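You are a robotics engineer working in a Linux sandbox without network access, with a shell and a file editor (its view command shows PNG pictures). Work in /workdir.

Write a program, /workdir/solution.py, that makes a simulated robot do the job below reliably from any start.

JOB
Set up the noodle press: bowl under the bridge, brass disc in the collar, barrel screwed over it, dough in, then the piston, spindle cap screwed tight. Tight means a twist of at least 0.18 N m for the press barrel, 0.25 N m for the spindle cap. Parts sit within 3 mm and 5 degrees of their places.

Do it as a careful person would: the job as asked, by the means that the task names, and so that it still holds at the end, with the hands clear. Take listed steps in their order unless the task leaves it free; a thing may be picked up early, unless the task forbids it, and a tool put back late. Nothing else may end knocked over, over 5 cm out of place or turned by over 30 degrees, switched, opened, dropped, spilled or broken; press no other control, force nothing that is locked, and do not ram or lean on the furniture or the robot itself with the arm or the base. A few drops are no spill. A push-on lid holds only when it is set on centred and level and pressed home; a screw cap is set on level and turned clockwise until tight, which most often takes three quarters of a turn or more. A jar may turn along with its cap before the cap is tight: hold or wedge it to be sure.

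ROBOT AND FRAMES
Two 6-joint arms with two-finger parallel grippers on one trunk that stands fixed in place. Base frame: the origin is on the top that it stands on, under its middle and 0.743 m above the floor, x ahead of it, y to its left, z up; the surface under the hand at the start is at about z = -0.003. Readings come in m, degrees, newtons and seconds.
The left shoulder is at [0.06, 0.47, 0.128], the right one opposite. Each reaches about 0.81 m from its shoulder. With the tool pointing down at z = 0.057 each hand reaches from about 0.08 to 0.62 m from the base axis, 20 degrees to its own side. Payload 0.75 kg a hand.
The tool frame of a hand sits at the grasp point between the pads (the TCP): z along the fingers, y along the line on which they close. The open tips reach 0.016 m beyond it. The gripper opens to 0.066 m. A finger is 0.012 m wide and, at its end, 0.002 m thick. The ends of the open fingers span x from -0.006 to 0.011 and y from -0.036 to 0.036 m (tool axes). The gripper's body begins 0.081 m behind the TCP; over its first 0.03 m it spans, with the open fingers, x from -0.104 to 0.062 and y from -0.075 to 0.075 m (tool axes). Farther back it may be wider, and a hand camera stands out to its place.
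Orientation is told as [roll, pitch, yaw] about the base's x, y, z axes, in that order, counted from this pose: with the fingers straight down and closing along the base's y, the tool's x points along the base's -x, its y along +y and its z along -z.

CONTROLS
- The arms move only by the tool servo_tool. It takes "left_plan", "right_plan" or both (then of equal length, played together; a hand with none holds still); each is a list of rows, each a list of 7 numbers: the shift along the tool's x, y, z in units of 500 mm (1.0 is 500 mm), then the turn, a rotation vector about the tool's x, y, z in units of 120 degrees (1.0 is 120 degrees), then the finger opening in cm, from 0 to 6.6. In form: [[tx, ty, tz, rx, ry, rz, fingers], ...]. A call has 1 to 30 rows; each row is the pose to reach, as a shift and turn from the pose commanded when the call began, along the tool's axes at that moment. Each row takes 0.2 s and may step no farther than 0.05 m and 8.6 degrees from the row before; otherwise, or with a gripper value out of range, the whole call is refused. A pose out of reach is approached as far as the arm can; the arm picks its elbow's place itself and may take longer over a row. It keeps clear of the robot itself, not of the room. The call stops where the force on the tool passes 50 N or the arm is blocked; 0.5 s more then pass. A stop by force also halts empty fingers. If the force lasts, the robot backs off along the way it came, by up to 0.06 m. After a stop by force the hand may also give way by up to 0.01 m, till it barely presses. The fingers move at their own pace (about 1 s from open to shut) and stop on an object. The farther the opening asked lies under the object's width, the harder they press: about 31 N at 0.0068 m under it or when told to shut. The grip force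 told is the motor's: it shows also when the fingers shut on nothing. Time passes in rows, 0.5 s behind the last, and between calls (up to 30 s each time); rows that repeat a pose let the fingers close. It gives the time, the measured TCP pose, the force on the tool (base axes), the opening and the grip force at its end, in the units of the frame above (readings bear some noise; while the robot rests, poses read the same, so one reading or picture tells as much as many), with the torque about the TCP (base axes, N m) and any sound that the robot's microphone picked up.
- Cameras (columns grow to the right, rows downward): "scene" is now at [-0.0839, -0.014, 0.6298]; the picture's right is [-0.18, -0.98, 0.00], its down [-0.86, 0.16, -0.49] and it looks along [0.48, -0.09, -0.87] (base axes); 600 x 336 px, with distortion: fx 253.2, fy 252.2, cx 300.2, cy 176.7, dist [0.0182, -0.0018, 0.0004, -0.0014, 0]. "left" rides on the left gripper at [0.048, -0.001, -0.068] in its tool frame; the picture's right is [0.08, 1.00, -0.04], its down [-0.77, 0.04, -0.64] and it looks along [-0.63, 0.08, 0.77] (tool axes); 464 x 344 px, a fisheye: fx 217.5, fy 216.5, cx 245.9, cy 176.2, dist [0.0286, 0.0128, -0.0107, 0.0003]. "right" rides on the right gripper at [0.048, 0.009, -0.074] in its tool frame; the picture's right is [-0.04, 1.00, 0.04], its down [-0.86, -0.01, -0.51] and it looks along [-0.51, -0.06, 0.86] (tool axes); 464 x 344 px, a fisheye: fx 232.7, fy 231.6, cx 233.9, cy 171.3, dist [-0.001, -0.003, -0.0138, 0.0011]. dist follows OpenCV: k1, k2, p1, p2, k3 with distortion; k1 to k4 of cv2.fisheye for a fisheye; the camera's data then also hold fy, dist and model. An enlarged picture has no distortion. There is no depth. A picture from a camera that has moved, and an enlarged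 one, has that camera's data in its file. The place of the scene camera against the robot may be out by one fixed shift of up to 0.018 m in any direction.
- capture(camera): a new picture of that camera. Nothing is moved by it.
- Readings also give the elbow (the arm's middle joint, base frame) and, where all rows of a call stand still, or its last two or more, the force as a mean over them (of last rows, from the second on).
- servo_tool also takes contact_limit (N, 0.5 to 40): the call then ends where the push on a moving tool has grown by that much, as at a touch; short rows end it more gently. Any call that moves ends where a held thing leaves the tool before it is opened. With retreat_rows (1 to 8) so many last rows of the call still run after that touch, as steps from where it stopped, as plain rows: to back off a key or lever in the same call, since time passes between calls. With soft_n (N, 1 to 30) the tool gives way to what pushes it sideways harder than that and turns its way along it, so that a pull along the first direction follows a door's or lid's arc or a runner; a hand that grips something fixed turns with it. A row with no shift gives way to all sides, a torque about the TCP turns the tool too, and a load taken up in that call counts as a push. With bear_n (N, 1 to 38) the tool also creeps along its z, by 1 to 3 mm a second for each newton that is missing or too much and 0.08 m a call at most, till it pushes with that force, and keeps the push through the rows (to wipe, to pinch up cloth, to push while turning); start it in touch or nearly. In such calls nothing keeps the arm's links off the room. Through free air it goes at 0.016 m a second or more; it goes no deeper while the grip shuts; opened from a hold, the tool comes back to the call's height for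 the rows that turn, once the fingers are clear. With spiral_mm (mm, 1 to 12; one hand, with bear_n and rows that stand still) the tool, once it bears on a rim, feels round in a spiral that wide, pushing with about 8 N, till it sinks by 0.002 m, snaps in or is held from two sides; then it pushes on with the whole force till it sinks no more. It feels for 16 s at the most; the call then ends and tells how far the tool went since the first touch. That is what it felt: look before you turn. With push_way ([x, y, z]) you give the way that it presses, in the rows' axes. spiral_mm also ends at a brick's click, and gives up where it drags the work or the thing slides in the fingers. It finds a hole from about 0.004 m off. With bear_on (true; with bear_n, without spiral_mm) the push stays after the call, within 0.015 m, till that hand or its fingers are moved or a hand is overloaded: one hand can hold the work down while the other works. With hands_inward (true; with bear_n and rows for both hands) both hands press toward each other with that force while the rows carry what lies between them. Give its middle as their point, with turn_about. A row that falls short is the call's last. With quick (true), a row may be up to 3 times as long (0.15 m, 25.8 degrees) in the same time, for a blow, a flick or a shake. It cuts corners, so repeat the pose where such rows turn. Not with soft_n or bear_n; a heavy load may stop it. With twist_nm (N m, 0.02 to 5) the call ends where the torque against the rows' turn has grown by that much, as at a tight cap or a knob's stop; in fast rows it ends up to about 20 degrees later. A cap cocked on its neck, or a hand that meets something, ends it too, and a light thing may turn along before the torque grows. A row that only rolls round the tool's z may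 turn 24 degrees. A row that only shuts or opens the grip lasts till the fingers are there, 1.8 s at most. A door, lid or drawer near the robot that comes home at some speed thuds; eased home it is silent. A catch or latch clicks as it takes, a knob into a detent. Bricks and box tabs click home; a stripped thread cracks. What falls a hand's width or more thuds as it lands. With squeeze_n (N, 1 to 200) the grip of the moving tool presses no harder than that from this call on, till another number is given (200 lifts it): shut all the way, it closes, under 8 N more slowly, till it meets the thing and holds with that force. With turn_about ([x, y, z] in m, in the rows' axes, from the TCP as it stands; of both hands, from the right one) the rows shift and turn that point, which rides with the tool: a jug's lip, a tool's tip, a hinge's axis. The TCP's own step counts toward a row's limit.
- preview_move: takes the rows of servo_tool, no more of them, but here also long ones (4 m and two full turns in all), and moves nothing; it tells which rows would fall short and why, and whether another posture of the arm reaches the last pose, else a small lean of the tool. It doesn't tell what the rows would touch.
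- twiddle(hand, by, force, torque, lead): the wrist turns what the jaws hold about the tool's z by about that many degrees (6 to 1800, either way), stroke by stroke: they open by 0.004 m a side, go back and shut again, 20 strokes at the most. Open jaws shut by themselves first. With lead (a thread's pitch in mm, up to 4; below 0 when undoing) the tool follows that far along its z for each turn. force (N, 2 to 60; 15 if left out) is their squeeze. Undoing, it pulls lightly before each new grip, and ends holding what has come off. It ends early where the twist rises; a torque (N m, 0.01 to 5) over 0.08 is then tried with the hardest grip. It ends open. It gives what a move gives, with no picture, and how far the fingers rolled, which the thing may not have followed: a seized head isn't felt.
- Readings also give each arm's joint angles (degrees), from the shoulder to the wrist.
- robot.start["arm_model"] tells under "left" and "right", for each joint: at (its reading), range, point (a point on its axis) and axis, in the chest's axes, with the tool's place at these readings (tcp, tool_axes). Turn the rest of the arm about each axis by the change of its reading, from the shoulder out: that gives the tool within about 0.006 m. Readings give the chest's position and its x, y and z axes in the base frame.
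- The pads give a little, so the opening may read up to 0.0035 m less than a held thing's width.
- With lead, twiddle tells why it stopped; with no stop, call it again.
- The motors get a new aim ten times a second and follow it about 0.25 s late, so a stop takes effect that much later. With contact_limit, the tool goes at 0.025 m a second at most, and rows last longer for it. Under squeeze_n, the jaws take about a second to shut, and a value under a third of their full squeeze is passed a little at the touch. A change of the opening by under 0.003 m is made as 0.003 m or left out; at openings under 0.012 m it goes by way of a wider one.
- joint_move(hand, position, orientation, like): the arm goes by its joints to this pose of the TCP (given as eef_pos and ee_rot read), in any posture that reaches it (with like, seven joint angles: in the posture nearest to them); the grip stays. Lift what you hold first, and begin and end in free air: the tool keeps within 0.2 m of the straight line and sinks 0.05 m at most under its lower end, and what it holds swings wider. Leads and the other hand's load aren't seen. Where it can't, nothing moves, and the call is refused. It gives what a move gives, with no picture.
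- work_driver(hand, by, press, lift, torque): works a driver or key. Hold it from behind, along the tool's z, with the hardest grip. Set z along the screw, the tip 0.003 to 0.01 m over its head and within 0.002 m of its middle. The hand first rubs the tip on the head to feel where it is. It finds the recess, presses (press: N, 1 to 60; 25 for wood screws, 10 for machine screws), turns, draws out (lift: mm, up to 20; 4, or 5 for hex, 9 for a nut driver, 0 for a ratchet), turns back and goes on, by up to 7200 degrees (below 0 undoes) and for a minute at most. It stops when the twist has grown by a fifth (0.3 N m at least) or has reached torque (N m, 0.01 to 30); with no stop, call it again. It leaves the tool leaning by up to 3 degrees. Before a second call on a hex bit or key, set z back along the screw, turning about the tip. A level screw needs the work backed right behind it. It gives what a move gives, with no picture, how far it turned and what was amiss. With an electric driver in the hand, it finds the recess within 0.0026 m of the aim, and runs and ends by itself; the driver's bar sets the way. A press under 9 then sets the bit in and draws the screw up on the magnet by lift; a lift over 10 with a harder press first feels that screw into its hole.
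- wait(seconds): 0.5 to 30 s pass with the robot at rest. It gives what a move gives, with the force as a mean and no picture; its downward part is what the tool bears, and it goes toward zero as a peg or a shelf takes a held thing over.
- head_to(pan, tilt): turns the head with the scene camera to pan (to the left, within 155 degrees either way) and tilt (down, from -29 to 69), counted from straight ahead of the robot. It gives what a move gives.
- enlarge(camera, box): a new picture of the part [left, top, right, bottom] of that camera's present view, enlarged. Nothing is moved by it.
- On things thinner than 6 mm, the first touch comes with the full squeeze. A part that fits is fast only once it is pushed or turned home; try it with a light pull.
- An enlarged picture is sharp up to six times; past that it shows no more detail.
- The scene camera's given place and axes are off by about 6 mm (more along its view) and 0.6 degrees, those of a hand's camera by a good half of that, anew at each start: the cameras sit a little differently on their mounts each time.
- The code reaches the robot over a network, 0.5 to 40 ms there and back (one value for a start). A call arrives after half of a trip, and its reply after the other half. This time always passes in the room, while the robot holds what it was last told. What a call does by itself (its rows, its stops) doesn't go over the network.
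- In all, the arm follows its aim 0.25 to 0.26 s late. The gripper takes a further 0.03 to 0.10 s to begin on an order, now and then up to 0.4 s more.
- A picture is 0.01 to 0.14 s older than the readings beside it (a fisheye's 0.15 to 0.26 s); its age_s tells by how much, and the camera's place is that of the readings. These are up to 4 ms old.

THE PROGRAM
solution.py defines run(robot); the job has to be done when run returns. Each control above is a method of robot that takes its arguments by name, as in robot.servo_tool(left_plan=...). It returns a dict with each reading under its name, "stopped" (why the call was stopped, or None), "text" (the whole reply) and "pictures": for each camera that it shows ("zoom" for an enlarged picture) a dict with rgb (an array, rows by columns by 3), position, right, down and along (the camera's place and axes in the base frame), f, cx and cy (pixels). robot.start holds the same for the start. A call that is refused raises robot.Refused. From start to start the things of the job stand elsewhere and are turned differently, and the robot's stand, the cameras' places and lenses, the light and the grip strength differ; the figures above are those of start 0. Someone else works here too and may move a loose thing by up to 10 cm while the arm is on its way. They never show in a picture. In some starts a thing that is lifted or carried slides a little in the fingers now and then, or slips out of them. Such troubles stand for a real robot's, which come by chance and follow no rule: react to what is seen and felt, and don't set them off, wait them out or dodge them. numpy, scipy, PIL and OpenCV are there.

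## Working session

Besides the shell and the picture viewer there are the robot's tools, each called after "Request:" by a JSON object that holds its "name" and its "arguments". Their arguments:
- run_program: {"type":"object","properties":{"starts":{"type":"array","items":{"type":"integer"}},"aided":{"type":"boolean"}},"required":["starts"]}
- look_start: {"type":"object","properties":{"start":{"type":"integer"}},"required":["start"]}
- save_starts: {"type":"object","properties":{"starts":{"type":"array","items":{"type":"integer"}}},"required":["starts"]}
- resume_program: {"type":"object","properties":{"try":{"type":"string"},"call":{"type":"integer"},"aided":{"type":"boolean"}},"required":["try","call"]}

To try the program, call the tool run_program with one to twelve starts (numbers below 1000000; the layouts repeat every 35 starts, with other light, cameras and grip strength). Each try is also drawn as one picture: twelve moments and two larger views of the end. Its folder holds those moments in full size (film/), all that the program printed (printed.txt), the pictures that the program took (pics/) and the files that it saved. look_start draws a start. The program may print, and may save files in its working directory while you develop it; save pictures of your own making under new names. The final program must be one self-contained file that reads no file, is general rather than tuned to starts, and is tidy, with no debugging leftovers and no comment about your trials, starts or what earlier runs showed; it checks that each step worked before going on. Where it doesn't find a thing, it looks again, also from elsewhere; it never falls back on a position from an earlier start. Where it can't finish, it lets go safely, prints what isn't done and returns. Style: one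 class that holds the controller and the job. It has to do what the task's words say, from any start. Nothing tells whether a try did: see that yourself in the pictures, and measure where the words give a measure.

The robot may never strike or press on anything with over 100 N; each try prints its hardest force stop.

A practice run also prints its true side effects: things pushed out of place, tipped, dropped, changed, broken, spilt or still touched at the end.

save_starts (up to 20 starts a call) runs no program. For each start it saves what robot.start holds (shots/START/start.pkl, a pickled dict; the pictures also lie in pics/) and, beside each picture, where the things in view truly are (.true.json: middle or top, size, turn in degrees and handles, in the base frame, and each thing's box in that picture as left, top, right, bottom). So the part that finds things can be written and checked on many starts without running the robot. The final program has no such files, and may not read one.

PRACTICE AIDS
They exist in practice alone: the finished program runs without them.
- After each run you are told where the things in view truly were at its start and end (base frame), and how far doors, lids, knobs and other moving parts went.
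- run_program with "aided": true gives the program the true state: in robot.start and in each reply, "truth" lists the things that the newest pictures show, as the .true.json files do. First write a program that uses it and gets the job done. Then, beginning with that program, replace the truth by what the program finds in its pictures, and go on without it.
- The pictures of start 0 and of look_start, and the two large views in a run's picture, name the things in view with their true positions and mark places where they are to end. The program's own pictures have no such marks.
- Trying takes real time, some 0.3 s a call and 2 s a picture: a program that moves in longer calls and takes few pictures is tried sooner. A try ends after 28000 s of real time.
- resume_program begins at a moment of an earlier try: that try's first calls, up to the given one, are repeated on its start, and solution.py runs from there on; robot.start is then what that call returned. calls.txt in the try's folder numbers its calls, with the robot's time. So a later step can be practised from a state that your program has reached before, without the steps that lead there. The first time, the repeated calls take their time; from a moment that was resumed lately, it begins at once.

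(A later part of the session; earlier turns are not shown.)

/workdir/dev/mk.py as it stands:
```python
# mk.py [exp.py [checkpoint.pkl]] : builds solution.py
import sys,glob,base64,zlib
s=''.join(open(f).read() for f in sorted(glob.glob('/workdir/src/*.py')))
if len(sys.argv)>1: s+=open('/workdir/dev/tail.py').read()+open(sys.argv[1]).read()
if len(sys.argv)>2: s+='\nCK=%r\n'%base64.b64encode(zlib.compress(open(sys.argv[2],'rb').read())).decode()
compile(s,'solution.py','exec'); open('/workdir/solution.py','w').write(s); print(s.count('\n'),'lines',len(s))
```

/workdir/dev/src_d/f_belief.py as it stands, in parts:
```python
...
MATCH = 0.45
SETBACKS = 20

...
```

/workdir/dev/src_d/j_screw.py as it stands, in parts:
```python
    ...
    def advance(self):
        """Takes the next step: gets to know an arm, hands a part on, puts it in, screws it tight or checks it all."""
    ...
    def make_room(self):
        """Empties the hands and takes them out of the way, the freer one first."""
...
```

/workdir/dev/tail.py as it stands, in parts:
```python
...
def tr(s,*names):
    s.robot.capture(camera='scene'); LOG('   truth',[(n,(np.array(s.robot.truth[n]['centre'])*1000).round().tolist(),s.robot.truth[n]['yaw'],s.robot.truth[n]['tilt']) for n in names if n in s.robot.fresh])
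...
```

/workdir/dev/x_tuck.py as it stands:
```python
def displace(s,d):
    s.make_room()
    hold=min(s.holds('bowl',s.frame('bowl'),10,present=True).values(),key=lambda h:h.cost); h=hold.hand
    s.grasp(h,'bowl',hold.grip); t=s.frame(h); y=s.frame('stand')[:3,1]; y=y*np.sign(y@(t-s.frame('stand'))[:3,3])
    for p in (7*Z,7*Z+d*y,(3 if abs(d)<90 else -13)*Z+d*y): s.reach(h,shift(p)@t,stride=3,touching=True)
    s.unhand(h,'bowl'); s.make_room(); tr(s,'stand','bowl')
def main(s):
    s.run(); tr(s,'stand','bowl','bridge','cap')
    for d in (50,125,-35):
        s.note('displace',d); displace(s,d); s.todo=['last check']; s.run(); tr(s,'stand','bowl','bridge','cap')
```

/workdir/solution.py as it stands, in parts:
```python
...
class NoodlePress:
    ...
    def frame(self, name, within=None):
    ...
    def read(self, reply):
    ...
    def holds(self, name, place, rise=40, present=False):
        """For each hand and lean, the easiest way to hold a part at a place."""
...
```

Request:
{"name": "resume_program", "arguments": {"try": "046_start228", "call": 680, "aided": true}}

```text
start 228: the program ran to its end; ended at 1618 s after 354 calls; force stops 0; side effects: np base is still touched; np cap was dropped, not set down; picture: runs/050_start228/film.png
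truly, at the start (base frame, m): noodle press stand middle [0.314, -0.006, 0.047], turned 137.0 degrees; blue-rimmed bowl middle [0.265, -0.38, 0.024], turned -135.0 degrees; press bridge middle [0.472, -0.287, 0.011], turned 58.0 degrees; brass noodle disc middle [0.23, -0.295, 0.01], turned -168.0 degrees; rice dough roll middle [0.295, -0.182, 0.023], turned 160.0 degrees; green piston middle [0.474, 0.153, 0.014], turned -23.0 degrees; press barrel middle [0.424, 0.28, 0.02], turned 127.0 degrees; spindle cap middle [0.32, 0.28, 0.012], turned -55.0 degrees; blue board middle [0.367, -0.115, -0.002], turned 93.0 degrees; slotted steel disc middle [0.458, -0.031, 0.01], turned 93.0 degrees
truly, at the end (base frame, m): noodle press stand middle [0.364, 0.052, 0.05], turned 139.0 degrees; blue-rimmed bowl middle [0.396, 0.111, 0.086], turned -21.0 degrees; press bridge middle [0.385, 0.075, 0.042], turned 140.0 degrees; press barrel middle [0.414, 0.11, 0.036], turned 22.0 degrees; spindle cap middle [0.468, 0.173, 0.025], turned 140.0 degrees; slotted steel disc middle [0.411, -0.086, 0.01], turned 95.0 degrees; blue board middle [0.324, -0.175, -0.002], turned 95.0 degrees
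truly, parts that move: red gift box left inner wall turns from 90 (shut) to 0 (open) degrees: -0 at the start, -0 to -0 on the way, -0 at the end; red gift box left wall top turns from 90 (shut) to 0 (open) degrees: -0 at the start, -0 to -0 on the way, -0 at the end; red gift box left back ear turns from 90 (shut) to 0 (open) degrees: 0 at the start, 0 to 0 on the way, 0 at the end; red gift box left outer wall turns from 90 (shut) to 0 (open) degrees: -0 at the start, -0 to -0 on the way, -0 at the end; red gift box left lid wing turns from 90 (shut) to 0 (open) degrees: 0 at the start, 0 to 0 on the way, 0 at the end; red gift box left front ear turns from 90 (shut) to 0 (open) degrees: -0 at the start, -0 to -0 on the way, -0 at the end
The noodle press is set up.
The noodle press is set up.
Setback: the press is not seen
Setback: the press is not seen
Setback: the press is not seen
Setback: the stand is not found
Not done: last check
28, in main
    s.note('displace',d); displace(s,d); s.todo=['last check']; s.run(); tr(s,'stand','bowl','bridge','cap')
                          ~~~~~~~~^^^^^
  File "solution.py", line 1722, in displace
    s.grasp(h,'bowl',hold.grip); t=s.frame(h); y=s.frame('stand')[:3,1]; y=y*np.sign(y@(t-s.frame('stand'))[:3,3])
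    ~~~~~~~^^^^^^^^^^^^^^^^^^^^
  File "solution.py", line 1188, in grasp
    self.sight(hand, mark, 20)
    ~~~~~~~~~~^^^^^^^^^^^^^^^^
  File "solution.py", line 1169, in sight
    raise RuntimeError(f'the {name} is not where it was')
RuntimeError: the bowl is not where it was
```

```bash
cd /workdir && grep -v "^ *[0-9]* look" runs/050_start228/log.txt | cut -c1-170 | grep -n "" | sed -n 1,130p
```

```text
1:== 680 t965.2 real0 cpu0 top3.1 size0.980 checkpoint last check
2: 684 move left n26 t973.0 [60. -395. -76.] miss [1.4 1.2 -10. 1.3 0.4 -0.2] F [-10. 6. -1.] w 65.9
3:= 685 slant [0. -0.5 -0.] [('stand', 0), ('bridge', 0), ('cap', 0)]
4: 686 move left n26 t979.7 [-56. 395. 84.] miss [-2.4 3.6 0.4 -1.1 -0.5 0.1] F [6. 0. 4.] w 65.9
5: 688 move right n33 t988.3 [-94. 374. -171.] miss [2.6 -3.8 -7.6 -1.1 -0.5 0.1] F [-1. -4. 2.] w 65.9
6: 690 move left n28 t995.1 [56. -399. -172.] miss [0.9 -1.2 -8.4 1. 0.6 -0.3] F [-5. 4. 0.] w 65.9
7:= 694 seated bowl True [1.1 -0. 1.] 0.7
8:= 695 seated bowl True [1.2 0.5 0.4] 0.5
9: 696 move right n29 t1004.6 [90. -370. 180.] miss [-2.3 1.4 -2.4 1. 0.2 -0.2] F [0. 0. -4.] w 65.9
10: 697 move left n28 t1011.0 [-55. 398. 180.] miss [-1.9 1.8 1.4 -1.3 -1. 0.2] F [6. -0. 2.] w 65.9
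11: truth [('stand', [313.0, -7.0, 47.0], 137.0, 0), ('bowl', [313.0, -6.0, 37.0], -72.0, 0), ('bridge', [313.0, -8.0, 78.0], 137.0, 0), ('cap', [313.0, -8.0, 207.0], 104.0,
12:== 698 t1011.0 real44 cpu7 top2.5 size0.981 displace 50
13: 699 move right n26 t1017.6 [-97. 407. -166.] miss [1.4 -5.1 -5.3 -1.1 -0.4 0.2] F [-2. -8. 0.] w 65.9
14: 702 move right n1 t1019.7 [13. 5. -11.] miss [0.5 0.3 0.6 -0.4 0.3 -0.2] F [-1. -9. -0.] w 17.4
15: 704 move right n7 t1022.1 [7. -5. -7.] miss [-1.8 1.6 -1.4 0.4 0.1 0.4] F [-0. 3. 3.] w 17.4
16: 705 move right n7 t1024.2 [2. -2. 1.] miss [-1.5 0.8 0.2 0.1 -0.2 0.] F [-0. 2. 3.] w 17.4
17: 705 settled in 2 [-1.5 0.8 0.2 0.1 -0.2 0.]
18: 706 move right n6 t1026.2 [17. -6. -15.] miss [0.8 -0. 0.6 -0.1 -0.1 0.1] F [-0. 1. 2.] w 17.2
19: 707 grip right 0.0 -> 4.8 33.2
20: 708 move right n3 t1029.0 [-0. 0. 7.] miss [-0.8 -1.7 -5.3 -0.8 0.2 -0.3] F [-0. 0. -6.] w 4.8
21: 709 move right n17 t1033.1 [-33. -35. 5.] miss [1.7 -1.1 -3. -0.5 0.4 -0.3] F [0. 9. -4.] w 4.8
22: 710 move right n1 t1034.0 [-2. 1. -1.] miss [2.1 -1.1 0.6 0.2 0.1 -0.2] F [1. 9. -4.] w 4.8
23: 711 grip right 16.9 -> 16.8 0.5
24: 712 move right n6 t1037.7 [-38. 14. 37.] miss [0.9 -2.7 -2.1 -0.3 -0.1 -0.1] F [0. 1. -5.] w 16.7
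25: 713 grip right 26.7 -> 26.7 0.2
26: 714 move right n4 t1041.0 [-21. 8. 20.] miss [0.7 1.2 0.8 -0.1 0.1 -0.2] F [-0. -0. -5.] w 26.7
27: 715 move right n26 t1047.0 [151. -379. 148.] miss [-1.9 -2.2 -1.6 1.5 0.4 -0.1] F [6. -0. 2.] w 65.7
28: truth [('stand', [313.0, -7.0, 47.0], 137.0, 0), ('bowl', [278.0, -45.0, 38.0], -67.0, 9)]
29:== 716 t1047.0 real86 cpu9 top2.6 size0.981 checkpoint last check
30: 720 move left n26 t1054.4 [58. -399. -76.] miss [-1.8 1.9 -9.9 1.3 0.7 -0.1] F [-7. 5. 0.] w 65.9
31:= 721 slant [-0.1 -0.3 -0.] [('stand', 0), ('bridge', 0), ('cap', 0)]
32: 722 move left n26 t1061.0 [-54. 395. 85.] miss [-2.3 0. -2.4 -1.1 -0.4 0.] F [5. -1. 4.] w 65.9
33: 723 move right n28 t1067.7 [-90. 376. -171.] miss [0.5 -6. -9.4 -1.5 -0.2 -0.] F [-2. -5. 1.] w 65.7
34: 725 move right n6 t1070.1 [-17. -6. 86.] miss [0.3 1.3 1.6 0.5 -0.1 0.2] F [0. 0. -4.] w 65.7
35: 727 move left n28 t1077.1 [56. -396. -170.] miss [0.4 1.8 -7.2 1. 0.7 0.] F [-8. 6. 1.] w 65.9
36: 733 move right n20 t1085.6 [109. -363. 95.] miss [-1.7 1.4 -2.2 0.9 0.6 0.] F [0. 1. -5.] w 65.7
37: 734 move left n28 t1091.9 [-54. 394. 179.] miss [-1.1 1.7 0.4 -1.3 -0.7 0.] F [5. -0. 4.] w 65.9
38:== 734 t1091.9 real130 cpu16 top2.5 size0.981 checkpoint bowl
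39: 737 move right n29 t1099.4 [-91. 373. -170.] miss [6. -4.8 -5. -1.3 -0.7 0.1] F [-1. -5. 2.] w 65.7
40: 739 move right n7 t1102.0 [-23. -7. 81.] miss [-2.6 -0.1 -0.4 0.3 0.2 -0.5] F [-1. 0. -3.] w 65.7
41: 741 move left n28 t1109.1 [55. -398. -172.] miss [-1.3 1.7 -10.9 1.5 0.9 0.1] F [-10. 5. 1.] w 65.9
42: 747 move right n20 t1118.7 [112. -362. 96.] miss [1.8 1.6 -0.2 1.2 0.4 0.2] F [1. -0. -3.] w 65.7
43: 748 move left n28 t1125.0 [-52. 395. 183.] miss [-0.1 3.9 -1.3 -1.3 -0.8 0.] F [6. -0. 4.] w 65.9
44:= 755 seek scene [('bowl', [286.0, -47.0, 18.0], 9)]
45:= route bowl cost 7.6 ('right', 48) None
46: 757 move right n31 t1135.6 [-130. 338. -180.] miss [1.9 -3.7 -4.9 -1.2 -0.6 -0.] F [0. 1. 4.] w 65.7
47: 760 move right n2 t1137.4 [17. 6. -9.] miss [1.5 0.8 -2.2 -0.2 0.2 -0.] F [-1. -6. 1.] w 17.2
48: 762 move right n7 t1140.0 [7. 1. -4.] miss [-0.7 -0.8 -1.2 0.2 0. 0.2] F [0. -4. 0.] w 17.2
49: 763 move right n7 t1142.1 [1. 1. 1.] miss [-0.2 -0.2 1.2 -0.1 0.1 0.] F [-1. -3. 2.] w 17.2
50: 763 settled in 2 [-0.2 -0.2 1.2 -0.1 0.1 0.]
51: 764 move right n6 t1144.0 [18. 3. -14.] miss [-0.3 -0.1 -0.1 -0.3 0.1 0.1] F [-1. -5. 2.] w 17.2
52: 765 grip right 0.0 -> 3.2 33.1
53: 768 move right n4 t1147.7 [2. 7. 14.] miss [-1.7 -1.4 -1.2 -0. 0.1 -0.] F [-1. -7. -1.] w 3.1
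54: 770 move right n4 t1149.6 [9. 8. 1.] miss [-0.3 1.1 -1.5 0.1 0.1 0.] F [-0. -4. 0.] w 3.1
55: 772 move right n11 t1152.9 [30. 27. 1.] miss [-0.8 -1.5 -1.2 -0.2 0.2 -0.5] F [-1. -7. 0.] w 2.9
56: 773 move left n28 t1159.5 [54. -401. -171.] miss [-2.2 1.5 -8.7 1. 0.7 -0.3] F [-9. 6. 1.] w 65.9
57: 775 move right n3 t1161.4 [3. 0. 2.] miss [-1. -1.1 -2.5 0.2 -0. -0.4] F [-1. -8. 1.] w 2.9
58:= 776 seated bowl False [0.2 1. 4.2] 0.8
59: 777 move right n4 t1163.7 [1. 1. -5.] miss [-0.3 0.4 2. 0.9 -0.1 -0.5] F [-3. -6. 6.] w 2.9
60:= 778 seated bowl True [0.5 -0.7 0.8] 1.0
61: 779 grip right 10.9 -> 11.1 0.1
62: 780 move right n5 t1168.1 [-32. 0. 32.] miss [-1.8 -0.8 -0.6 0.1 -0. -0.1] F [0. 2. -4.] w 11.1
63:= 783 seated bowl True [0.5 -2.1 0.7] 0.2
64:= 784 seated bowl True [0.7 -1.3 0.5] 0.2
65: 785 move left n28 t1175.5 [-52. 395. 181.] miss [-1.4 2.5 2.2 -1.1 -0.9 0.4] F [6. -0. 2.] w 65.9
66: 786 move right n29 t1182.1 [75. -388. 174.] miss [-1.3 -2.1 -2.4 1.4 0.5 -0.1] F [0. -0. -5.] w 65.9
67: truth [('stand', [313.0, -7.0, 47.0], 137.0, 0), ('bowl', [314.0, -5.0, 37.0], -61.0, 0), ('bridge', [313.0, -8.0, 78.0], 137.0, 0), ('cap', [313.0, -8.0, 207.0], 104.0,
68:== 787 t1182.1 real249 cpu32 top2.3 size0.982 displace 125
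69: 789 move left n43 t1193.5 [-68. -487. -162.] miss [-1. 1.7 -11.7 1.5 0.1 -0.] F [-0. 7. 1.] w 65.9
70: 792 move left n1 t1195.5 [16. -6. -4.] miss [1.3 0.5 2.3 -0.1 0. 0.4] F [-2. 7. 0.] w 16.7
71: 794 move left n7 t1197.8 [6. -2. -9.] miss [-2.6 -1.6 0.3 0.2 -0.1 -0.4] F [-2. 6. 2.] w 16.7
72: 795 move left n7 t1199.9 [3. 2. -0.] miss [0.7 0.1 -0.6 -0.4 -0.1 -0.1] F [-1. 5. 2.] w 16.7
73: 795 settled in 2 [0.6 0.1 -0.5 -0.4 -0.1 -0.1]
74: 796 move left n6 t1201.8 [15. -3. -14.] miss [-1.9 0.2 0.4 0.1 0.1 -0.1] F [-2. 8. 2.] w 16.7
75: 797 grip left 0.0 -> 3.1 32.8
76: 798 move left n3 t1204.5 [-0. 0. 7.] miss [-0. 0.8 -4.9 0.4 0.2 0.3] F [-0. -1. -6.] w 3.1
77: 800 move left n42 t1214.3 [-87. -90. 4.] miss [-1.2 -1.1 -3.3 0.4 0.2 0.1] F [1. 15. -2.] w 2.9
78: 801 move left n6 t1216.3 [1. 1. -17.] miss [-3.8 -4.4 9.4 0.6 -1.4 -1.7] F [-3. -10. 13.] w 3.4
79: 802 grip left 16.9 -> 17.4 0.1
80: 803 move left n6 t1219.5 [-40. 8. 37.] miss [3.3 0.7 -6.9 0.6 -0.3 0.2] F [-1. -16. -2.] w 17.4
81: 804 grip left 27.4 -> 27.3 0.0
82:TEXT 805 ["left hand out of reach, approached as far as the arm can: row 2 (row 2: the arm would meet the robot's body; short by 0.006 m and 0.0 degrees)"]
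83: 805 move left n3 t1221.9 [-22. 4. 20.] miss [20. -0.4 -10.2 -0. -0.2 0.9] F [1. -1. -3.] w 27.3
84: 807 move left n38 t1231.0 [154. 570. 172.] miss [1.4 -1.7 -3.5 -1.8 0.9 -1.3] F [6. -1. 2.] w 65.9
85: truth [('stand', [362.0, 50.0, 51.0], 140.0, 106), ('bowl', [394.0, 110.0, 86.0], -21.0, 170)]
86:== 808 t1231.0 real321 cpu34 top2.3 size0.982 checkpoint last check
87:= 823 ground steel disc [-24. 4. 30.] err [5.8 -5.7 0.1] tilt 3.4/0
88:= 823 seek scene [('stand', None), ('steel disc', [417.0, -92.0, 3.0], 3)]
89: 824 move left n11 t1243.8 [-70. -254. 59.] miss [0.7 -1.7 -4.6 0.9 0.2 0.4] F [-2. 4. -3.] w 65.9
90:= 830 seek left [('stand', None)]
91: 831 move left n11 t1255.2 [68. 258. -51.] miss [1.6 0. -1.8 -1. -0.1 -0.1] F [6. -1. 2.] w 65.9
92: 832 move right n11 t1258.2 [-81. 262. 61.] miss [-0.1 1.4 -8. -1.1 -0.3 -0.] F [-3. -5. -4.] w 65.9
93:= 841 seek right [('stand', [401.0, 28.0, 36.0], 4)]
94: 842 move right n11 t1270.2 [83. -262. -51.] miss [1.2 0.8 3.8 1.2 -0.1 -0.1] F [7. 1. 3.] w 65.9
95: 844 move left n24 t1278.0 [10. -352. -30.] miss [0.7 1.5 -5.5 1. 0.1 0.] F [0. -0. 3.] w 65.9
96: 846 move left n23 t1284.9 [31. 21. -1.] miss [0.1 -0.4 -0.2 0.1 0.1 -0.] F [-5. 2. 0.] w 65.9
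97: 849 move left n30 t1294.3 [-58. -77. 13.] miss [0.9 0.4 -0.2 0.2 -0.5 0.2] F [-0. 7. -1.] w 65.9
98: 851 move right n24 t1301.9 [97. 405. -39.] miss [2. 0.9 -10.9 -1.4 0.6 -0.1] F [-11. -7. -1.] w 65.9
99: 853 move right n18 t1308.0 [8. -80. 18.] miss [-1. -1.9 -0.1 0.3 -0.2 -0.1] F [10. 4. 1.] w 65.9
100: 855 move right n4 t1311.6 [-45. 55. -30.] miss [-0.8 3.5 1.9 0.3 -0.1 0.4] F [7. 6. -1.] w 65.9
101:== 856 t1311.6 SETBACK the press is not seen straighten expect
102: 857 move right n17 t1317.5 [-61. -384. 56.] miss [-7. -2.4 1.5 0.6 -0.1 -0.4] F [2. -0. -3.] w 65.9
103: 858 move left n25 t1324.0 [13. 407. 27.] miss [-0.3 0.1 0.3 -1.2 0.1 0.1] F [5. 0. 2.] w 65.9
104:== 858 t1324.0 real439 cpu76 top2.5 size0.982 checkpoint last check
105:= 870 seek scene [('stand', None)]
106: 871 move left n11 t1334.9 [-68. -256. 55.] miss [0.8 -1.6 -8.4 0.9 0.2 -0.1] F [-3. 5. -4.] w 65.9
107:= 877 seek left [('stand', None)]
108: 878 move left n11 t1346.1 [68. 257. -47.] miss [-0.8 -1.3 5.2 -1.1 -0. -0.1] F [6. -1. 2.] w 65.9
109: 879 move right n11 t1349.1 [-75. 264. 58.] miss [5.4 -0.5 -5.1 -1. -0. -0.1] F [-2. -3. -3.] w 65.9
110:= 888 seek right [('stand', None)]
111: 889 move right n11 t1361.1 [77. -260. -54.] miss [-1.5 -0.5 1.7 1. -0.3 0.2] F [6. 1. 2.] w 65.9
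112: 890 move left n5 t1362.8 [42. -119. 50.] miss [0.7 1.7 -7.2 0.5 0.6 0.] F [-4. 1. -4.] w 65.9
113:= 897 seek left [('stand', None)]
114: 898 move left n5 t1371.5 [-42. 118. -48.] miss [-0.6 -2.9 2.3 -0.9 -0.9 0.2] F [5. -1. 2.] w 65.9
115: 899 move right n6 t1373.4 [37. 124. 57.] miss [3.1 -2.6 -6.6 -0.7 0.7 -0.3] F [-5. -2. -4.] w 65.9
116:= 908 seek right [('stand', [334.0, 167.0, 30.0], 21)]
117: 909 move right n5 t1384.0 [-39. -121. -52.] miss [0.2 3. 3.3 0.8 -0.6 0.1] F [6. 0. 2.] w 65.9
118: 911 move left n24 t1391.6 [-87. -237. -41.] miss [-1.4 1.9 -4.3 0.9 -0.1 -0.3] F [-1. -0. 3.] w 65.9
119: 914 move left n39 t1402.7 [146. 71. -29.] miss [0.7 0.7 1.9 -0.7 1.1 0.1] F [0. 0. 0.] w 65.9
120: 917 move left n42 t1414.9 [-156. -64. 8.] miss [1. 1.2 0.8 0. -1. -0.1] F [-2. -5. 0.] w 65.9
121: 919 move right n24 t1422.3 [8. 478. -69.] miss [-1. 0.4 -9.9 -1.1 0.2 0.5] F [-6. -6. -0.] w 65.9
122: 922 move right n30 t1431.0 [-56. 20. 54.] miss [1.2 1.1 2.2 -0.2 -0.4 -0.3] F [4. 6. -0.] w 65.9
123: 924 move right n11 t1435.2 [-32. 55. 43.] miss [-1.3 -0.3 -2.6 -0.1 0.1 0.1] F [-3. -11. -5.] w 65.9
124:== 925 t1435.2 SETBACK the press is not seen straighten expect
125: 926 move right n26 t1442.3 [81. -556. -22.] miss [-3. -1. -2. 1.9 0.1 -0.3] F [6. 1. 3.] w 65.9
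126: 928 move left n33 t1450.7 [98. 229. 62.] miss [-1. -3.6 -4.8 -0.3 0.6 0.2] F [-5. -0. -5.] w 65.9
127:== 928 t1450.7 real594 cpu129 top2.5 size0.982 checkpoint last check
128:= 940 seek scene [('stand', None)]
129: 941 move left n11 t1461.9 [-67. -252. 60.] miss [0.7 3.4 -2.4 1. -0.4 -0.1] F [-2. 4. -3.] w 65.9
130:= 947 seek left [('stand', None)]
```

View /workdir/runs/050_start228/film.png

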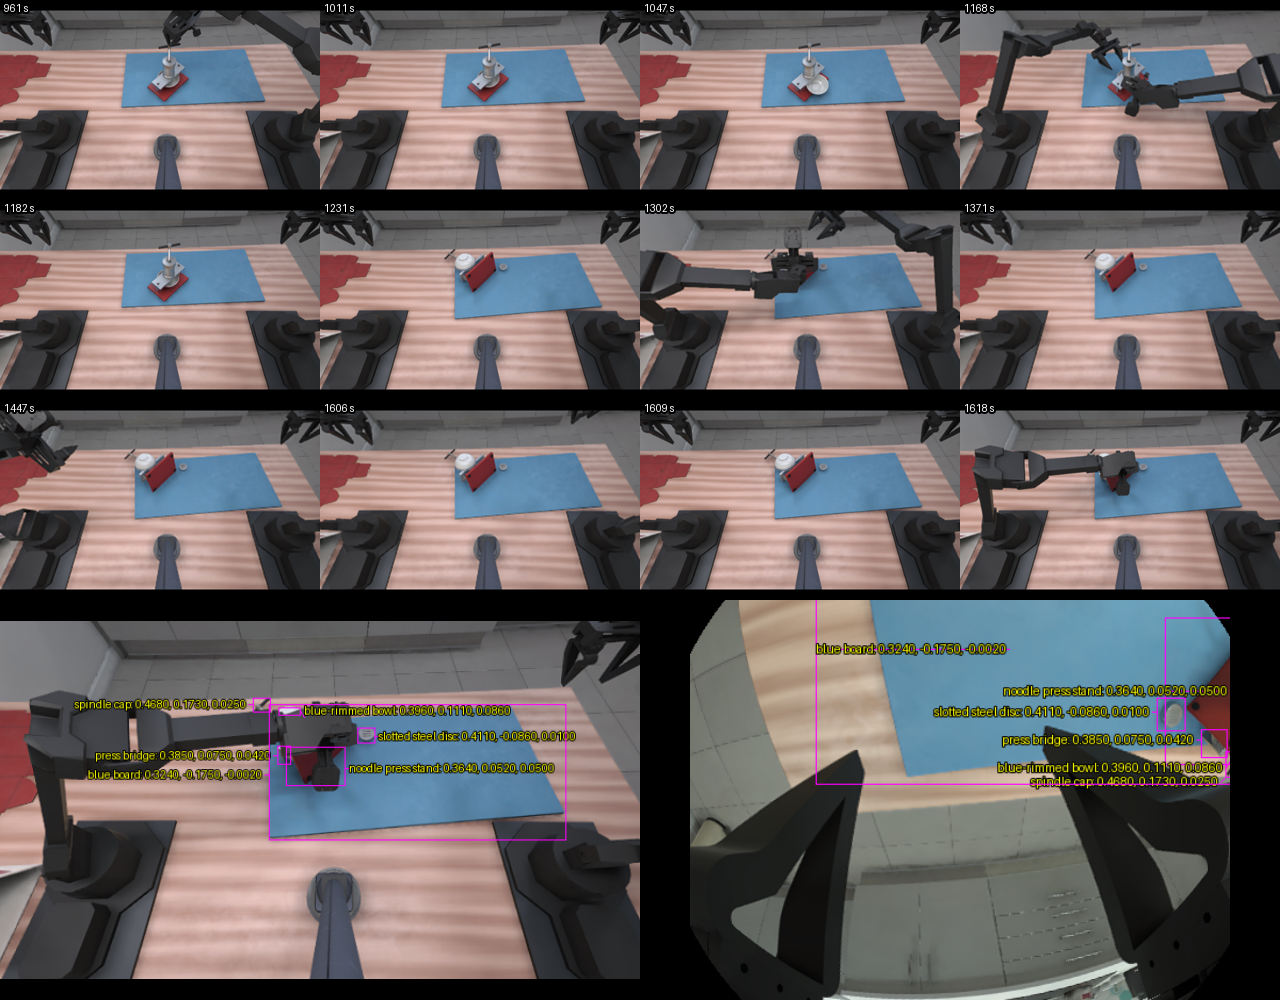

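```bash
cd /workdir && python3 - <<'E'
s=open('dev/x_tuck.py').read()
s=s.replace("hold=min(s.holds('bowl',s.frame('bowl'),10,present=True).values(),key=lambda h:h.cost)","hold=min(s.holds('bowl',s.frame('bowl'),10,present=True).values(),key=lambda h:h.cost+100*(h.hand=='left'))")
s=s.replace("(50,125,-35)","(125,-30)")
open('dev/x_tuck.py','w').write(s)
E
python3 dev/mk.py dev/x_tuck.py runs/046_start228/ck_680* && sed -i 's/^SETBACKS = 20/SETBACKS = 4/' solution.py
```

```text
1730 lines 202806
```

Request:
{"name": "resume_program", "arguments": {"try": "046_start228", "call": 680, "aided": true}}

```text
start 228: the program ran to its end; ended at 1536 s after 313 calls; force stops 0; side effects: none; picture: runs/051_start228/film.png
truly, at the start (base frame, m): noodle press stand middle [0.314, -0.006, 0.047], turned 137.0 degrees; blue-rimmed bowl middle [0.265, -0.38, 0.024], turned -135.0 degrees; press bridge middle [0.472, -0.287, 0.011], turned 58.0 degrees; brass noodle disc middle [0.23, -0.295, 0.01], turned -168.0 degrees; rice dough roll middle [0.295, -0.182, 0.023], turned 160.0 degrees; green piston middle [0.474, 0.153, 0.014], turned -23.0 degrees; press barrel middle [0.424, 0.28, 0.02], turned 127.0 degrees; spindle cap middle [0.32, 0.28, 0.012], turned -55.0 degrees; blue board middle [0.367, -0.115, -0.002], turned 93.0 degrees; slotted steel disc middle [0.458, -0.031, 0.01], turned 93.0 degrees
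truly, at the end (base frame, m): noodle press stand middle [0.323, 0.009, 0.047], turned 136.0 degrees; blue-rimmed bowl middle [0.323, 0.01, 0.037], turned -58.0 degrees; press bridge middle [0.324, 0.009, 0.078], turned 135.0 degrees; press barrel middle [0.324, 0.009, 0.123], turned -148.0 degrees; spindle cap middle [0.324, 0.009, 0.207], turned 103.0 degrees; red gift box left inner wall middle [0.398, 0.654, -0.006], turned to -0.0 degrees (shut 90.0, open 0.0); red gift box left wall top middle [0.397, 0.686, -0.006], turned to -0.0 degrees (shut 90.0, open 0.0); red gift box left back ear middle [0.318, 0.728, -0.006], turned to 0.0 degrees (shut 90.0, open 0.0); red gift box left outer wall middle [0.396, 0.719, -0.006], turned to -0.0 degrees (shut 90.0, open 0.0); red gift box left lid wing middle [0.24, 0.732, -0.006], turned to 0.0 degrees (shut 90.0, open 0.0); red gift box left front ear middle [0.472, 0.734, -0.006], turned to -0.0 degrees (shut 90.0, open 0.0); blue board middle [0.375, -0.1, -0.002], turned 92.0 degrees
truly, parts that move: red gift box left inner wall turns from 90 (shut) to 0 (open) degrees: -0 at the start, -0 to -0 on the way, -0 at the end; red gift box left wall top turns from 90 (shut) to 0 (open) degrees: -0 at the start, -0 to -0 on the way, -0 at the end; red gift box left back ear turns from 90 (shut) to 0 (open) degrees: 0 at the start, 0 to 0 on the way, 0 at the end; red gift box left outer wall turns from 90 (shut) to 0 (open) degrees: -0 at the start, -0 to -0 on the way, -0 at the end; red gift box left lid wing turns from 90 (shut) to 0 (open) degrees: 0 at the start, 0 to 0 on the way, 0 at the end; red gift box left front ear turns from 90 (shut) to 0 (open) degrees: -0 at the start, -0 to -0 on the way, -0 at the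 end
The noodle press is set up.
Setback: the bowl does not sit right
Setback: the bowl does not sit right
The noodle press is set up.
Setback: the bowl does not sit right
The noodle press is set up.
```

```bash
cd /workdir && grep -v "^ *[0-9]* look" runs/051_start228/log.txt | cut -c1-150 | grep -v "n[2-4][0-9] .*w 65" | sed -n 8,110p
```

```text
 704 move right n7 t1022.5 [6. -4. -7.] miss [-1.9 1.5 -1.1 0.2 0.1 0.2] F [-0. 1. 1.] w 17.4
 705 move right n7 t1024.7 [2. -1. 1.] miss [-1.2 0.6 0.3 -0.1 -0.2 -0.3] F [0. 1. 2.] w 17.4
 705 settled in 2 [-1.2 0.6 0.3 -0.1 -0.2 -0.3]
 706 move right n6 t1026.6 [17. -4. -15.] miss [1. -0.6 -0.4 -0. 0.3 -0.4] F [0. 2. 2.] w 17.4
 707 grip right 0.0 -> 5.0 32.9
 708 move right n3 t1029.2 [-0. 0. 7.] miss [0.3 -1.8 -4.8 -0.8 0.3 0.1] F [-0. 0. -6.] w 4.9
 710 move right n42 t1039.1 [-86. -90. 3.] miss [0.8 -1. 0.5 0. -0.1 0.6] F [2. 8. -4.] w 4.9
 711 move right n7 t1041.2 [-1. 1. -21.] miss [0.1 0.1 0.6 0.4 -0.6 0.7] F [-0. -3. 6.] w 4.9
 712 grip right 16.9 -> 16.9 0.4
 713 move right n6 t1044.8 [-40. 9. 37.] miss [0.2 -3.8 1.6 -0.1 -0.6 0.4] F [0. -1. -5.] w 16.9
 714 grip right 26.9 -> 26.9 0.1
 715 move right n3 t1047.9 [-22. 5. 20.] miss [1.5 0.7 0.3 -0. 0.2 0.] F [1. -0. -6.] w 26.9
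 truth [('stand', [313.0, -7.0, 47.0], 137.0, 0), ('bowl', [224.0, -97.0, 24.0], -71.0, 0)]
== 717 t1054.1 real92 cpu10 top2.6 size0.981 checkpoint last check
= 722 slant [0. -0.5 -0.] [('stand', 0), ('bridge', 0), ('cap', 0)]
 727 move right n6 t1079.4 [-18. -12. 82.] miss [0.5 -4. 1.4 0.6 -0.3 0.] F [0. 2. -3.] w 65.9
== 736 t1102.0 real136 cpu19 top2.5 size0.981 checkpoint bowl
 741 move right n7 t1112.3 [-20. -7. 84.] miss [2.2 -0.9 1.3 0.2 0.3 0.] F [-0. 2. -4.] w 65.9
= 757 seek scene [('bowl', [229.0, -101.0, 3.0], 0)]
= route bowl cost 3.2 ('right', 48) None
 762 move right n2 t1147.9 [15. 3. -13.] miss [0.2 -0.6 -0.1 -0.3 -0. -0.4] F [-1. 1. 2.] w 17.4
 764 move right n7 t1150.3 [7. 1. -7.] miss [-0.6 0.1 0.6 0.7 0.2 0.1] F [-1. 0. 3.] w 17.4
 764 settled in 1 [-0.6 0.2 0.5 0.7 0.2 0.1]
 765 move right n6 t1152.3 [17. 1. -15.] miss [-0.2 -0.4 -0.4 -0.1 0. 0.2] F [-1. 0. 2.] w 17.4
 766 grip right 0.0 -> 3.5 33.3
 767 move right n6 t1155.6 [-0. 0. 55.] miss [0.7 -1.7 -1.4 -0.6 0.2 -0.4] F [1. -0. -6.] w 3.4
= 767 lift [210. -148. 40.] [1. -2. 54.]
 769 move right n2 t1157.2 [22. 21. 28.] miss [0.1 -1.8 -2.3 -0.2 0.3 0.1] F [0. -6. -2.] w 3.4
 771 move right n15 t1161.4 [0. 0. -57.] miss [0.7 3.5 2.1 0.4 -0.3 0.4] F [-0. 2. 2.] w 3.4
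 773 move right n5 t1163.6 [13. 11. -3.] miss [-0.4 1.7 1.4 0.2 -0.4 0.1] F [-1. -6. -0.] w 3.4
 775 move right n21 t1169.1 [55. 58. -1.] miss [-0.8 0.3 0.2 -0.2 -0.1 0.2] F [-2. -8. -0.] w 3.4
 778 move right n1 t1177.2 [-0. -0. 0.] miss [-0.2 1.7 -1. -0. 0.2 0.3] F [2. 8. -4.] w 3.4
= 779 seated bowl False [1. -1.4 5.9] 0.4
 780 move right n6 t1179.7 [-0. -2. -8.] miss [-0.4 2. 2. 0.1 -0.3 0.] F [1. 2. 2.] w 3.4
= 781 seated bowl False [2.1 -1.6 0.5] 0.1
 782 move right n2 t1181.4 [0. -3. -1.] miss [-0.6 2.4 2.1 0. 0.1 0.3] F [1. 5. -4.] w 3.4
= 783 seated bowl False [2.4 -1.7 2.3] 0.1
 784 move right n3 t1183.4 [1. -3. -3.] miss [-0.3 1.1 3.3 -0.1 -0.2 0.] F [1. 8. -5.] w 3.4
= 785 seated bowl False [1. -0.8 2.1] 0.2
 786 move right n4 t1185.6 [0. -1. 5.] miss [-0.3 -0.7 0.2 -0.3 0.2 -0.1] F [1. 5. -5.] w 3.4
= 787 seated bowl False [-0.5 0.7 6.7] 0.4
 788 move right n6 t1188.4 [0. 1. -9.] miss [-0. 1.6 2.9 0.3 0.1 0.3] F [0. 2. 2.] w 3.4
= 789 seated bowl False [1.6 -1.4 1.3] 0.3
 790 move right n2 t1190.2 [-0. -2. -1.] miss [1.2 -0.2 1.1 -0.4 -0.3 0.1] F [-1. -1. -0.] w 3.4
= 791 seated bowl True [-1.1 -0.1 1.3] 0.6
 792 grip right 10.9 -> 11.3 0.1
 793 move right n5 t1193.9 [-32. 2. 31.] miss [-1.2 1.6 1.6 -0.1 -0.3 -0.2] F [1. -0. -5.] w 11.3
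= 796 seated bowl True [-1.1 -0.9 0.4] 1.2
= 797 seated bowl False [-1.7 1.9 -0.5] 1.1
== 797 t1193.9 SETBACK the bowl does not sit right insert expect
== 800 t1209.0 real267 cpu40 top2.6 size0.980 checkpoint bowl
= route bowl cost 5.6 ('left', 48) None
 808 move left n1 t1222.2 [15. -4. -3.] miss [0.9 1. -0.3 -0.1 0.2 -0.1] F [-0. 7. 0.] w 16.7
 810 move left n7 t1224.6 [7. -2. -6.] miss [-0.9 2.5 1.8 0.4 0.2 -0.] F [-2. 8. 1.] w 16.7
 811 move left n7 t1226.7 [1. -3. -2.] miss [-0.6 -0.7 0.1 -0. 0.2 0.3] F [-2. 7. 1.] w 16.7
 811 settled in 2 [-0.5 -0.7 0.1 -0. 0.2 0.3]
 812 move left n6 t1228.7 [16. -3. -15.] miss [0.5 0.1 -0.8 -0.3 -0.4 -0.1] F [-2. 8. 2.] w 16.7
 813 grip left 0.0 -> 4.9 33.5
 816 move left n2 t1231.8 [-0. -0. 7.] miss [0.9 0.9 -2.1 0.2 0.4 0.4] F [-0. 0. -5.] w 4.9
 818 move left n1 t1233.1 [-1. -0. 2.] miss [-0.5 0.1 -2.1 -0. 0.3 0.4] F [2. -10. -4.] w 4.8
 820 move left n1 t1234.5 [1. 2. 2.] miss [0.3 0.7 -3.4 0.4 0.2 0.1] F [2. -11. -4.] w 4.8
 823 move left n5 t1243.5 [1. 1. 5.] miss [-0.7 1.7 -2.7 0.1 0.3 0.2] F [2. -10. -4.] w 4.8
= 824 seated bowl False [2.7 -1. 3.8] 0.0
 825 move left n4 t1245.7 [0. -2. -6.] miss [-0. 0.1 0.6 0.3 -0.1 -0.2] F [-1. 1. 3.] w 4.8
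= 826 seated bowl True [-0.1 -0.1 -0.9] 1.0
 827 grip left 10.9 -> 10.8 0.1
 828 move left n5 t1249.6 [-30. 11. 32.] miss [0.6 1. -1.2 0.2 0.4 -0.] F [3. -9. -3.] w 10.8
= 831 seated bowl True [-0.6 1.2 -0.2] 1.3
= 832 seated bowl False [-1.9 1.3 0.1] 1.3
== 832 t1249.6 SETBACK the bowl does not sit right insert expect
== 835 t1269.2 real336 cpu49 top3.1 size0.980 checkpoint bowl
= route bowl cost 6.5 ('right', 48) None
 842 move right n1 t1279.7 [16. -1. -5.] miss [2.6 -0.7 -1.5 -0.2 -0.2 -0.1] F [1. 3. 2.] w 17.4
 844 move right n7 t1282.1 [5. -1. -5.] miss [0.5 1.9 3.4 -0.2 -0.3 -0.1] F [-0. 1. 3.] w 17.4
 845 move right n7 t1284.2 [-0. -2. -3.] miss [1.7 -1.2 0.7 0. 0.3 0.2] F [0. 2. 3.] w 17.4
 846 move right n7 t1286.3 [-1. 1. -0.] miss [-1.3 0.5 -0.5 -0.1 -0.1 -0.1] F [-0. 3. 1.] w 17.4
 846 settled in 3 [-0.6 -0. -0.2 -0.1 0. 0.]
 847 move right n6 t1288.2 [17. -4. -15.] miss [0.6 0.6 0.5 -0.1 -0. -0.] F [-1. 2. 2.] w 17.4
 848 grip right 0.0 -> 4.5 32.9
 851 move right n2 t1291.5 [1. 1. 7.] miss [-0.4 -1.4 -3.3 -0.4 0.2 0.] F [-0. -1. -5.] w 4.5
 853 move right n1 t1292.9 [1. 2. 3.] miss [-0.5 -1.6 -3.2 -0.4 0.1 0.1] F [-0. 1. -5.] w 4.5
 855 move right n2 t1294.5 [1. 3. 3.] miss [-0.4 -2.4 -1.9 -0.5 0.2 0.1] F [0. -2. -6.] w 4.5
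 858 move right n3 t1303.1 [1. 3. 2.] miss [-0.7 -2.5 -2.4 -0. 0.1 -0.3] F [-1. -6. -1.] w 4.5
= 859 seated bowl False [-1.4 2.3 4.2] 0.1
 860 move right n5 t1305.5 [1. 2. -6.] miss [0.3 0.3 2.2 0.4 -0.2 0.1] F [-2. -6. 5.] w 4.5
= 861 seated bowl True [-0. -1. 0.8] 0.6
 862 grip right 10.9 -> 11.5 0.0
 863 move right n5 t1309.6 [-31. 8. 31.] miss [-0.7 -1.7 -0.9 -0.5 -0.1 -0.2] F [-0. 0. -5.] w 11.5
= 866 seated bowl True [-0.3 -1.5 0.7] 0.2
= 867 seated bowl True [-0. -0.6 0.4] 0.2
 truth [('stand', [313.0, -7.0, 47.0], 137.0, 0), ('bowl', [315.0, -6.0, 37.0], -66.0, 0), ('bridge', [313.0, -8.0, 78.0], 137.0, 0), ('cap', [313.0, 
== 870 t1323.9 real404 cpu58 top3.0 size0.980 displace -30
 875 move right n1 t1333.9 [13. -1. -12.] miss [1.2 0.3 0.1 -0.1 0.3 -0.4] F [-1. 1. 2.] w 16.7
 877 move right n7 t1336.3 [6. -3. -7.] miss [-2.3 1. -1.7 0.4 -0. 0.1] F [1. 2. 2.] w 16.7
 878 move right n7 t1338.4 [2. -1. 2.] miss [-0.6 0.4 -0.2 -0. -0.3 0.2] F [-1. 2. 2.] w 16.7
 878 settled in 2 [-0.6 0.5 -0.2 -0. -0.3 0.2]
 879 move right n6 t1340.3 [17. -4. -14.] miss [1.1 -1.2 0.2 0. 0. 0.1] F [-1. 1. 3.] w 16.7
 880 grip right 0.0 -> 4.8 32.8
 881 move right n3 t1343.0 [-0. 0. 7.] miss [0.2 -2.1 -3.2 -0.7 0.3 -0.3] F [0. -1. -5.] w 4.8
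 882 move right n11 t1345.9 [20. 24. 3.] miss [-5.7 -4.6 -3.1 -1.4 0.4 -0.5] F [-7. -17. 2.] w 4.6
 883 move right n3 t1347.3 [6. 5. -1.] miss [-4.1 -0.9 0.1 -0.5 0.2 -0.2] F [-6. -11. 4.] w 4.6
 884 grip right 16.9 -> 16.1 0.1
 885 move right n6 t1351.4 [-39. 10. 37.] miss [-1.2 -0.9 -2.2 -0.6 0.1 -0.3] F [-0. -1. -5.] w 16.7
```

```bash
cd /workdir && cat > dev/x_disc.py <<'E'
def main(s):
    for _ in range(2):
        s.shaken=True; s.make_room(); s.advance(); print(s.todo); tr(s,'stand','bowl','bridge','disc')
    s.make_room(); s.advance(); print(s.todo, s.nodes['barrel'].parent); s.make_room(); tr(s,'stand','bowl','bridge','barrel')
E
python3 dev/mk.py dev/x_disc.py runs/046_start228/ck_166_barrel.pkl
```

```text
1724 lines 202003
```

Request:
{"name": "resume_program", "arguments": {"try": "046_start228", "call": 166, "aided": true}}

```text
start 228: the program ran to its end; ended at 408 s after 94 calls; force stops 0; side effects: none; picture: runs/052_start228/film.png
truly, at the start (base frame, m): noodle press stand middle [0.314, -0.006, 0.047], turned 137.0 degrees; blue-rimmed bowl middle [0.265, -0.38, 0.024], turned -135.0 degrees; press bridge middle [0.472, -0.287, 0.011], turned 58.0 degrees; brass noodle disc middle [0.23, -0.295, 0.01], turned -168.0 degrees; rice dough roll middle [0.295, -0.182, 0.023], turned 160.0 degrees; green piston middle [0.474, 0.153, 0.014], turned -23.0 degrees; press barrel middle [0.424, 0.28, 0.02], turned 127.0 degrees; spindle cap middle [0.32, 0.28, 0.012], turned -55.0 degrees; blue board middle [0.367, -0.115, -0.002], turned 93.0 degrees; slotted steel disc middle [0.458, -0.031, 0.01], turned 93.0 degrees
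truly, at the end (base frame, m): noodle press stand middle [0.314, -0.006, 0.047], turned 137.0 degrees; blue-rimmed bowl middle [0.313, -0.005, 0.037], turned -72.0 degrees; press bridge middle [0.314, -0.007, 0.078], turned 137.0 degrees; brass noodle disc middle [0.314, -0.008, 0.088], turned -136.0 degrees; rice dough roll middle [0.295, -0.182, 0.023], turned 160.0 degrees; green piston middle [0.474, 0.153, 0.014], turned -23.0 degrees; press barrel middle [0.314, -0.007, 0.127], turned 100.0 degrees; spindle cap middle [0.32, 0.28, 0.012], turned -55.0 degrees; red gift box left inner wall middle [0.398, 0.654, -0.006], turned to -0.0 degrees (shut 90.0, open 0.0); red gift box left wall top middle [0.397, 0.686, -0.006], turned to -0.0 degrees (shut 90.0, open 0.0); red gift box left back ear middle [0.318, 0.728, -0.006], turned to 0.0 degrees (shut 90.0, open 0.0); red gift box left outer wall middle [0.396, 0.719, -0.006], turned to -0.0 degrees (shut 90.0, open 0.0); red gift box left lid wing middle [0.24, 0.732, -0.006], turned to 0.0 degrees (shut 90.0, open 0.0); red gift box left front ear middle [0.472, 0.734, -0.006], turned to -0.0 degrees (shut 90.0, open 0.0); blue board middle [0.367, -0.115, -0.002], turned 93.0 degrees
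truly, parts that move: red gift box left inner wall turns from 90 (shut) to 0 (open) degrees: -0 at the start, -0 to -0 on the way, -0 at the end; red gift box left wall top turns from 90 (shut) to 0 (open) degrees: -0 at the start, -0 to -0 on the way, -0 at the end; red gift box left outer wall turns from 90 (shut) to 0 (open) degrees: -0 at the start, -0 to -0 on the way, -0 at the end; red gift box left back ear turns from 90 (shut) to 0 (open) degrees: 0 at the start, 0 to 0 on the way, 0 at the end; red gift box left lid wing turns from 90 (shut) to 0 (open) degrees: 0 at the start, 0 to 0 on the way, 0 at the end; red gift box left front ear turns from 90 (shut) to 0 (open) degrees: -0 at the start, -0 to -0 on the way, -0 at the end
['barrel', 'dough', 'piston', 'cap', 'last check']
['barrel', 'dough', 'piston', 'cap', 'last check']
['barrel', 'dough', 'piston', 'cap', 'last check'] bridge
```

```bash
cd /workdir && python3 dev/mk.py && cp solution.py dev/final_c.py && rm -rf dev/src_d && cp -r src dev/src_d && awk 'length>120' solution.py | wc -l; python3 -m pyflakes solution.py 2>/dev/null; grep -n "open(\|pickle\|truth\|LOG\|import " solution.py; grep -n "^SETBACKS" solution.py; md5sum solution.py
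```

```text
1609 lines 85880
0
5:import itertools
6:from types import SimpleNamespace as Record
8:import cv2
9:import numpy as np
10:from numpy.linalg import inv as inverse, norm
11:from scipy.spatial import ConvexHull, cKDTree
12:from scipy.spatial.distance import cdist
13:from scipy.spatial.transform import Rotation
553:SETBACKS = 20
0d079164fb7e3a3da6f6ec23a3aea71e  solution.py
```

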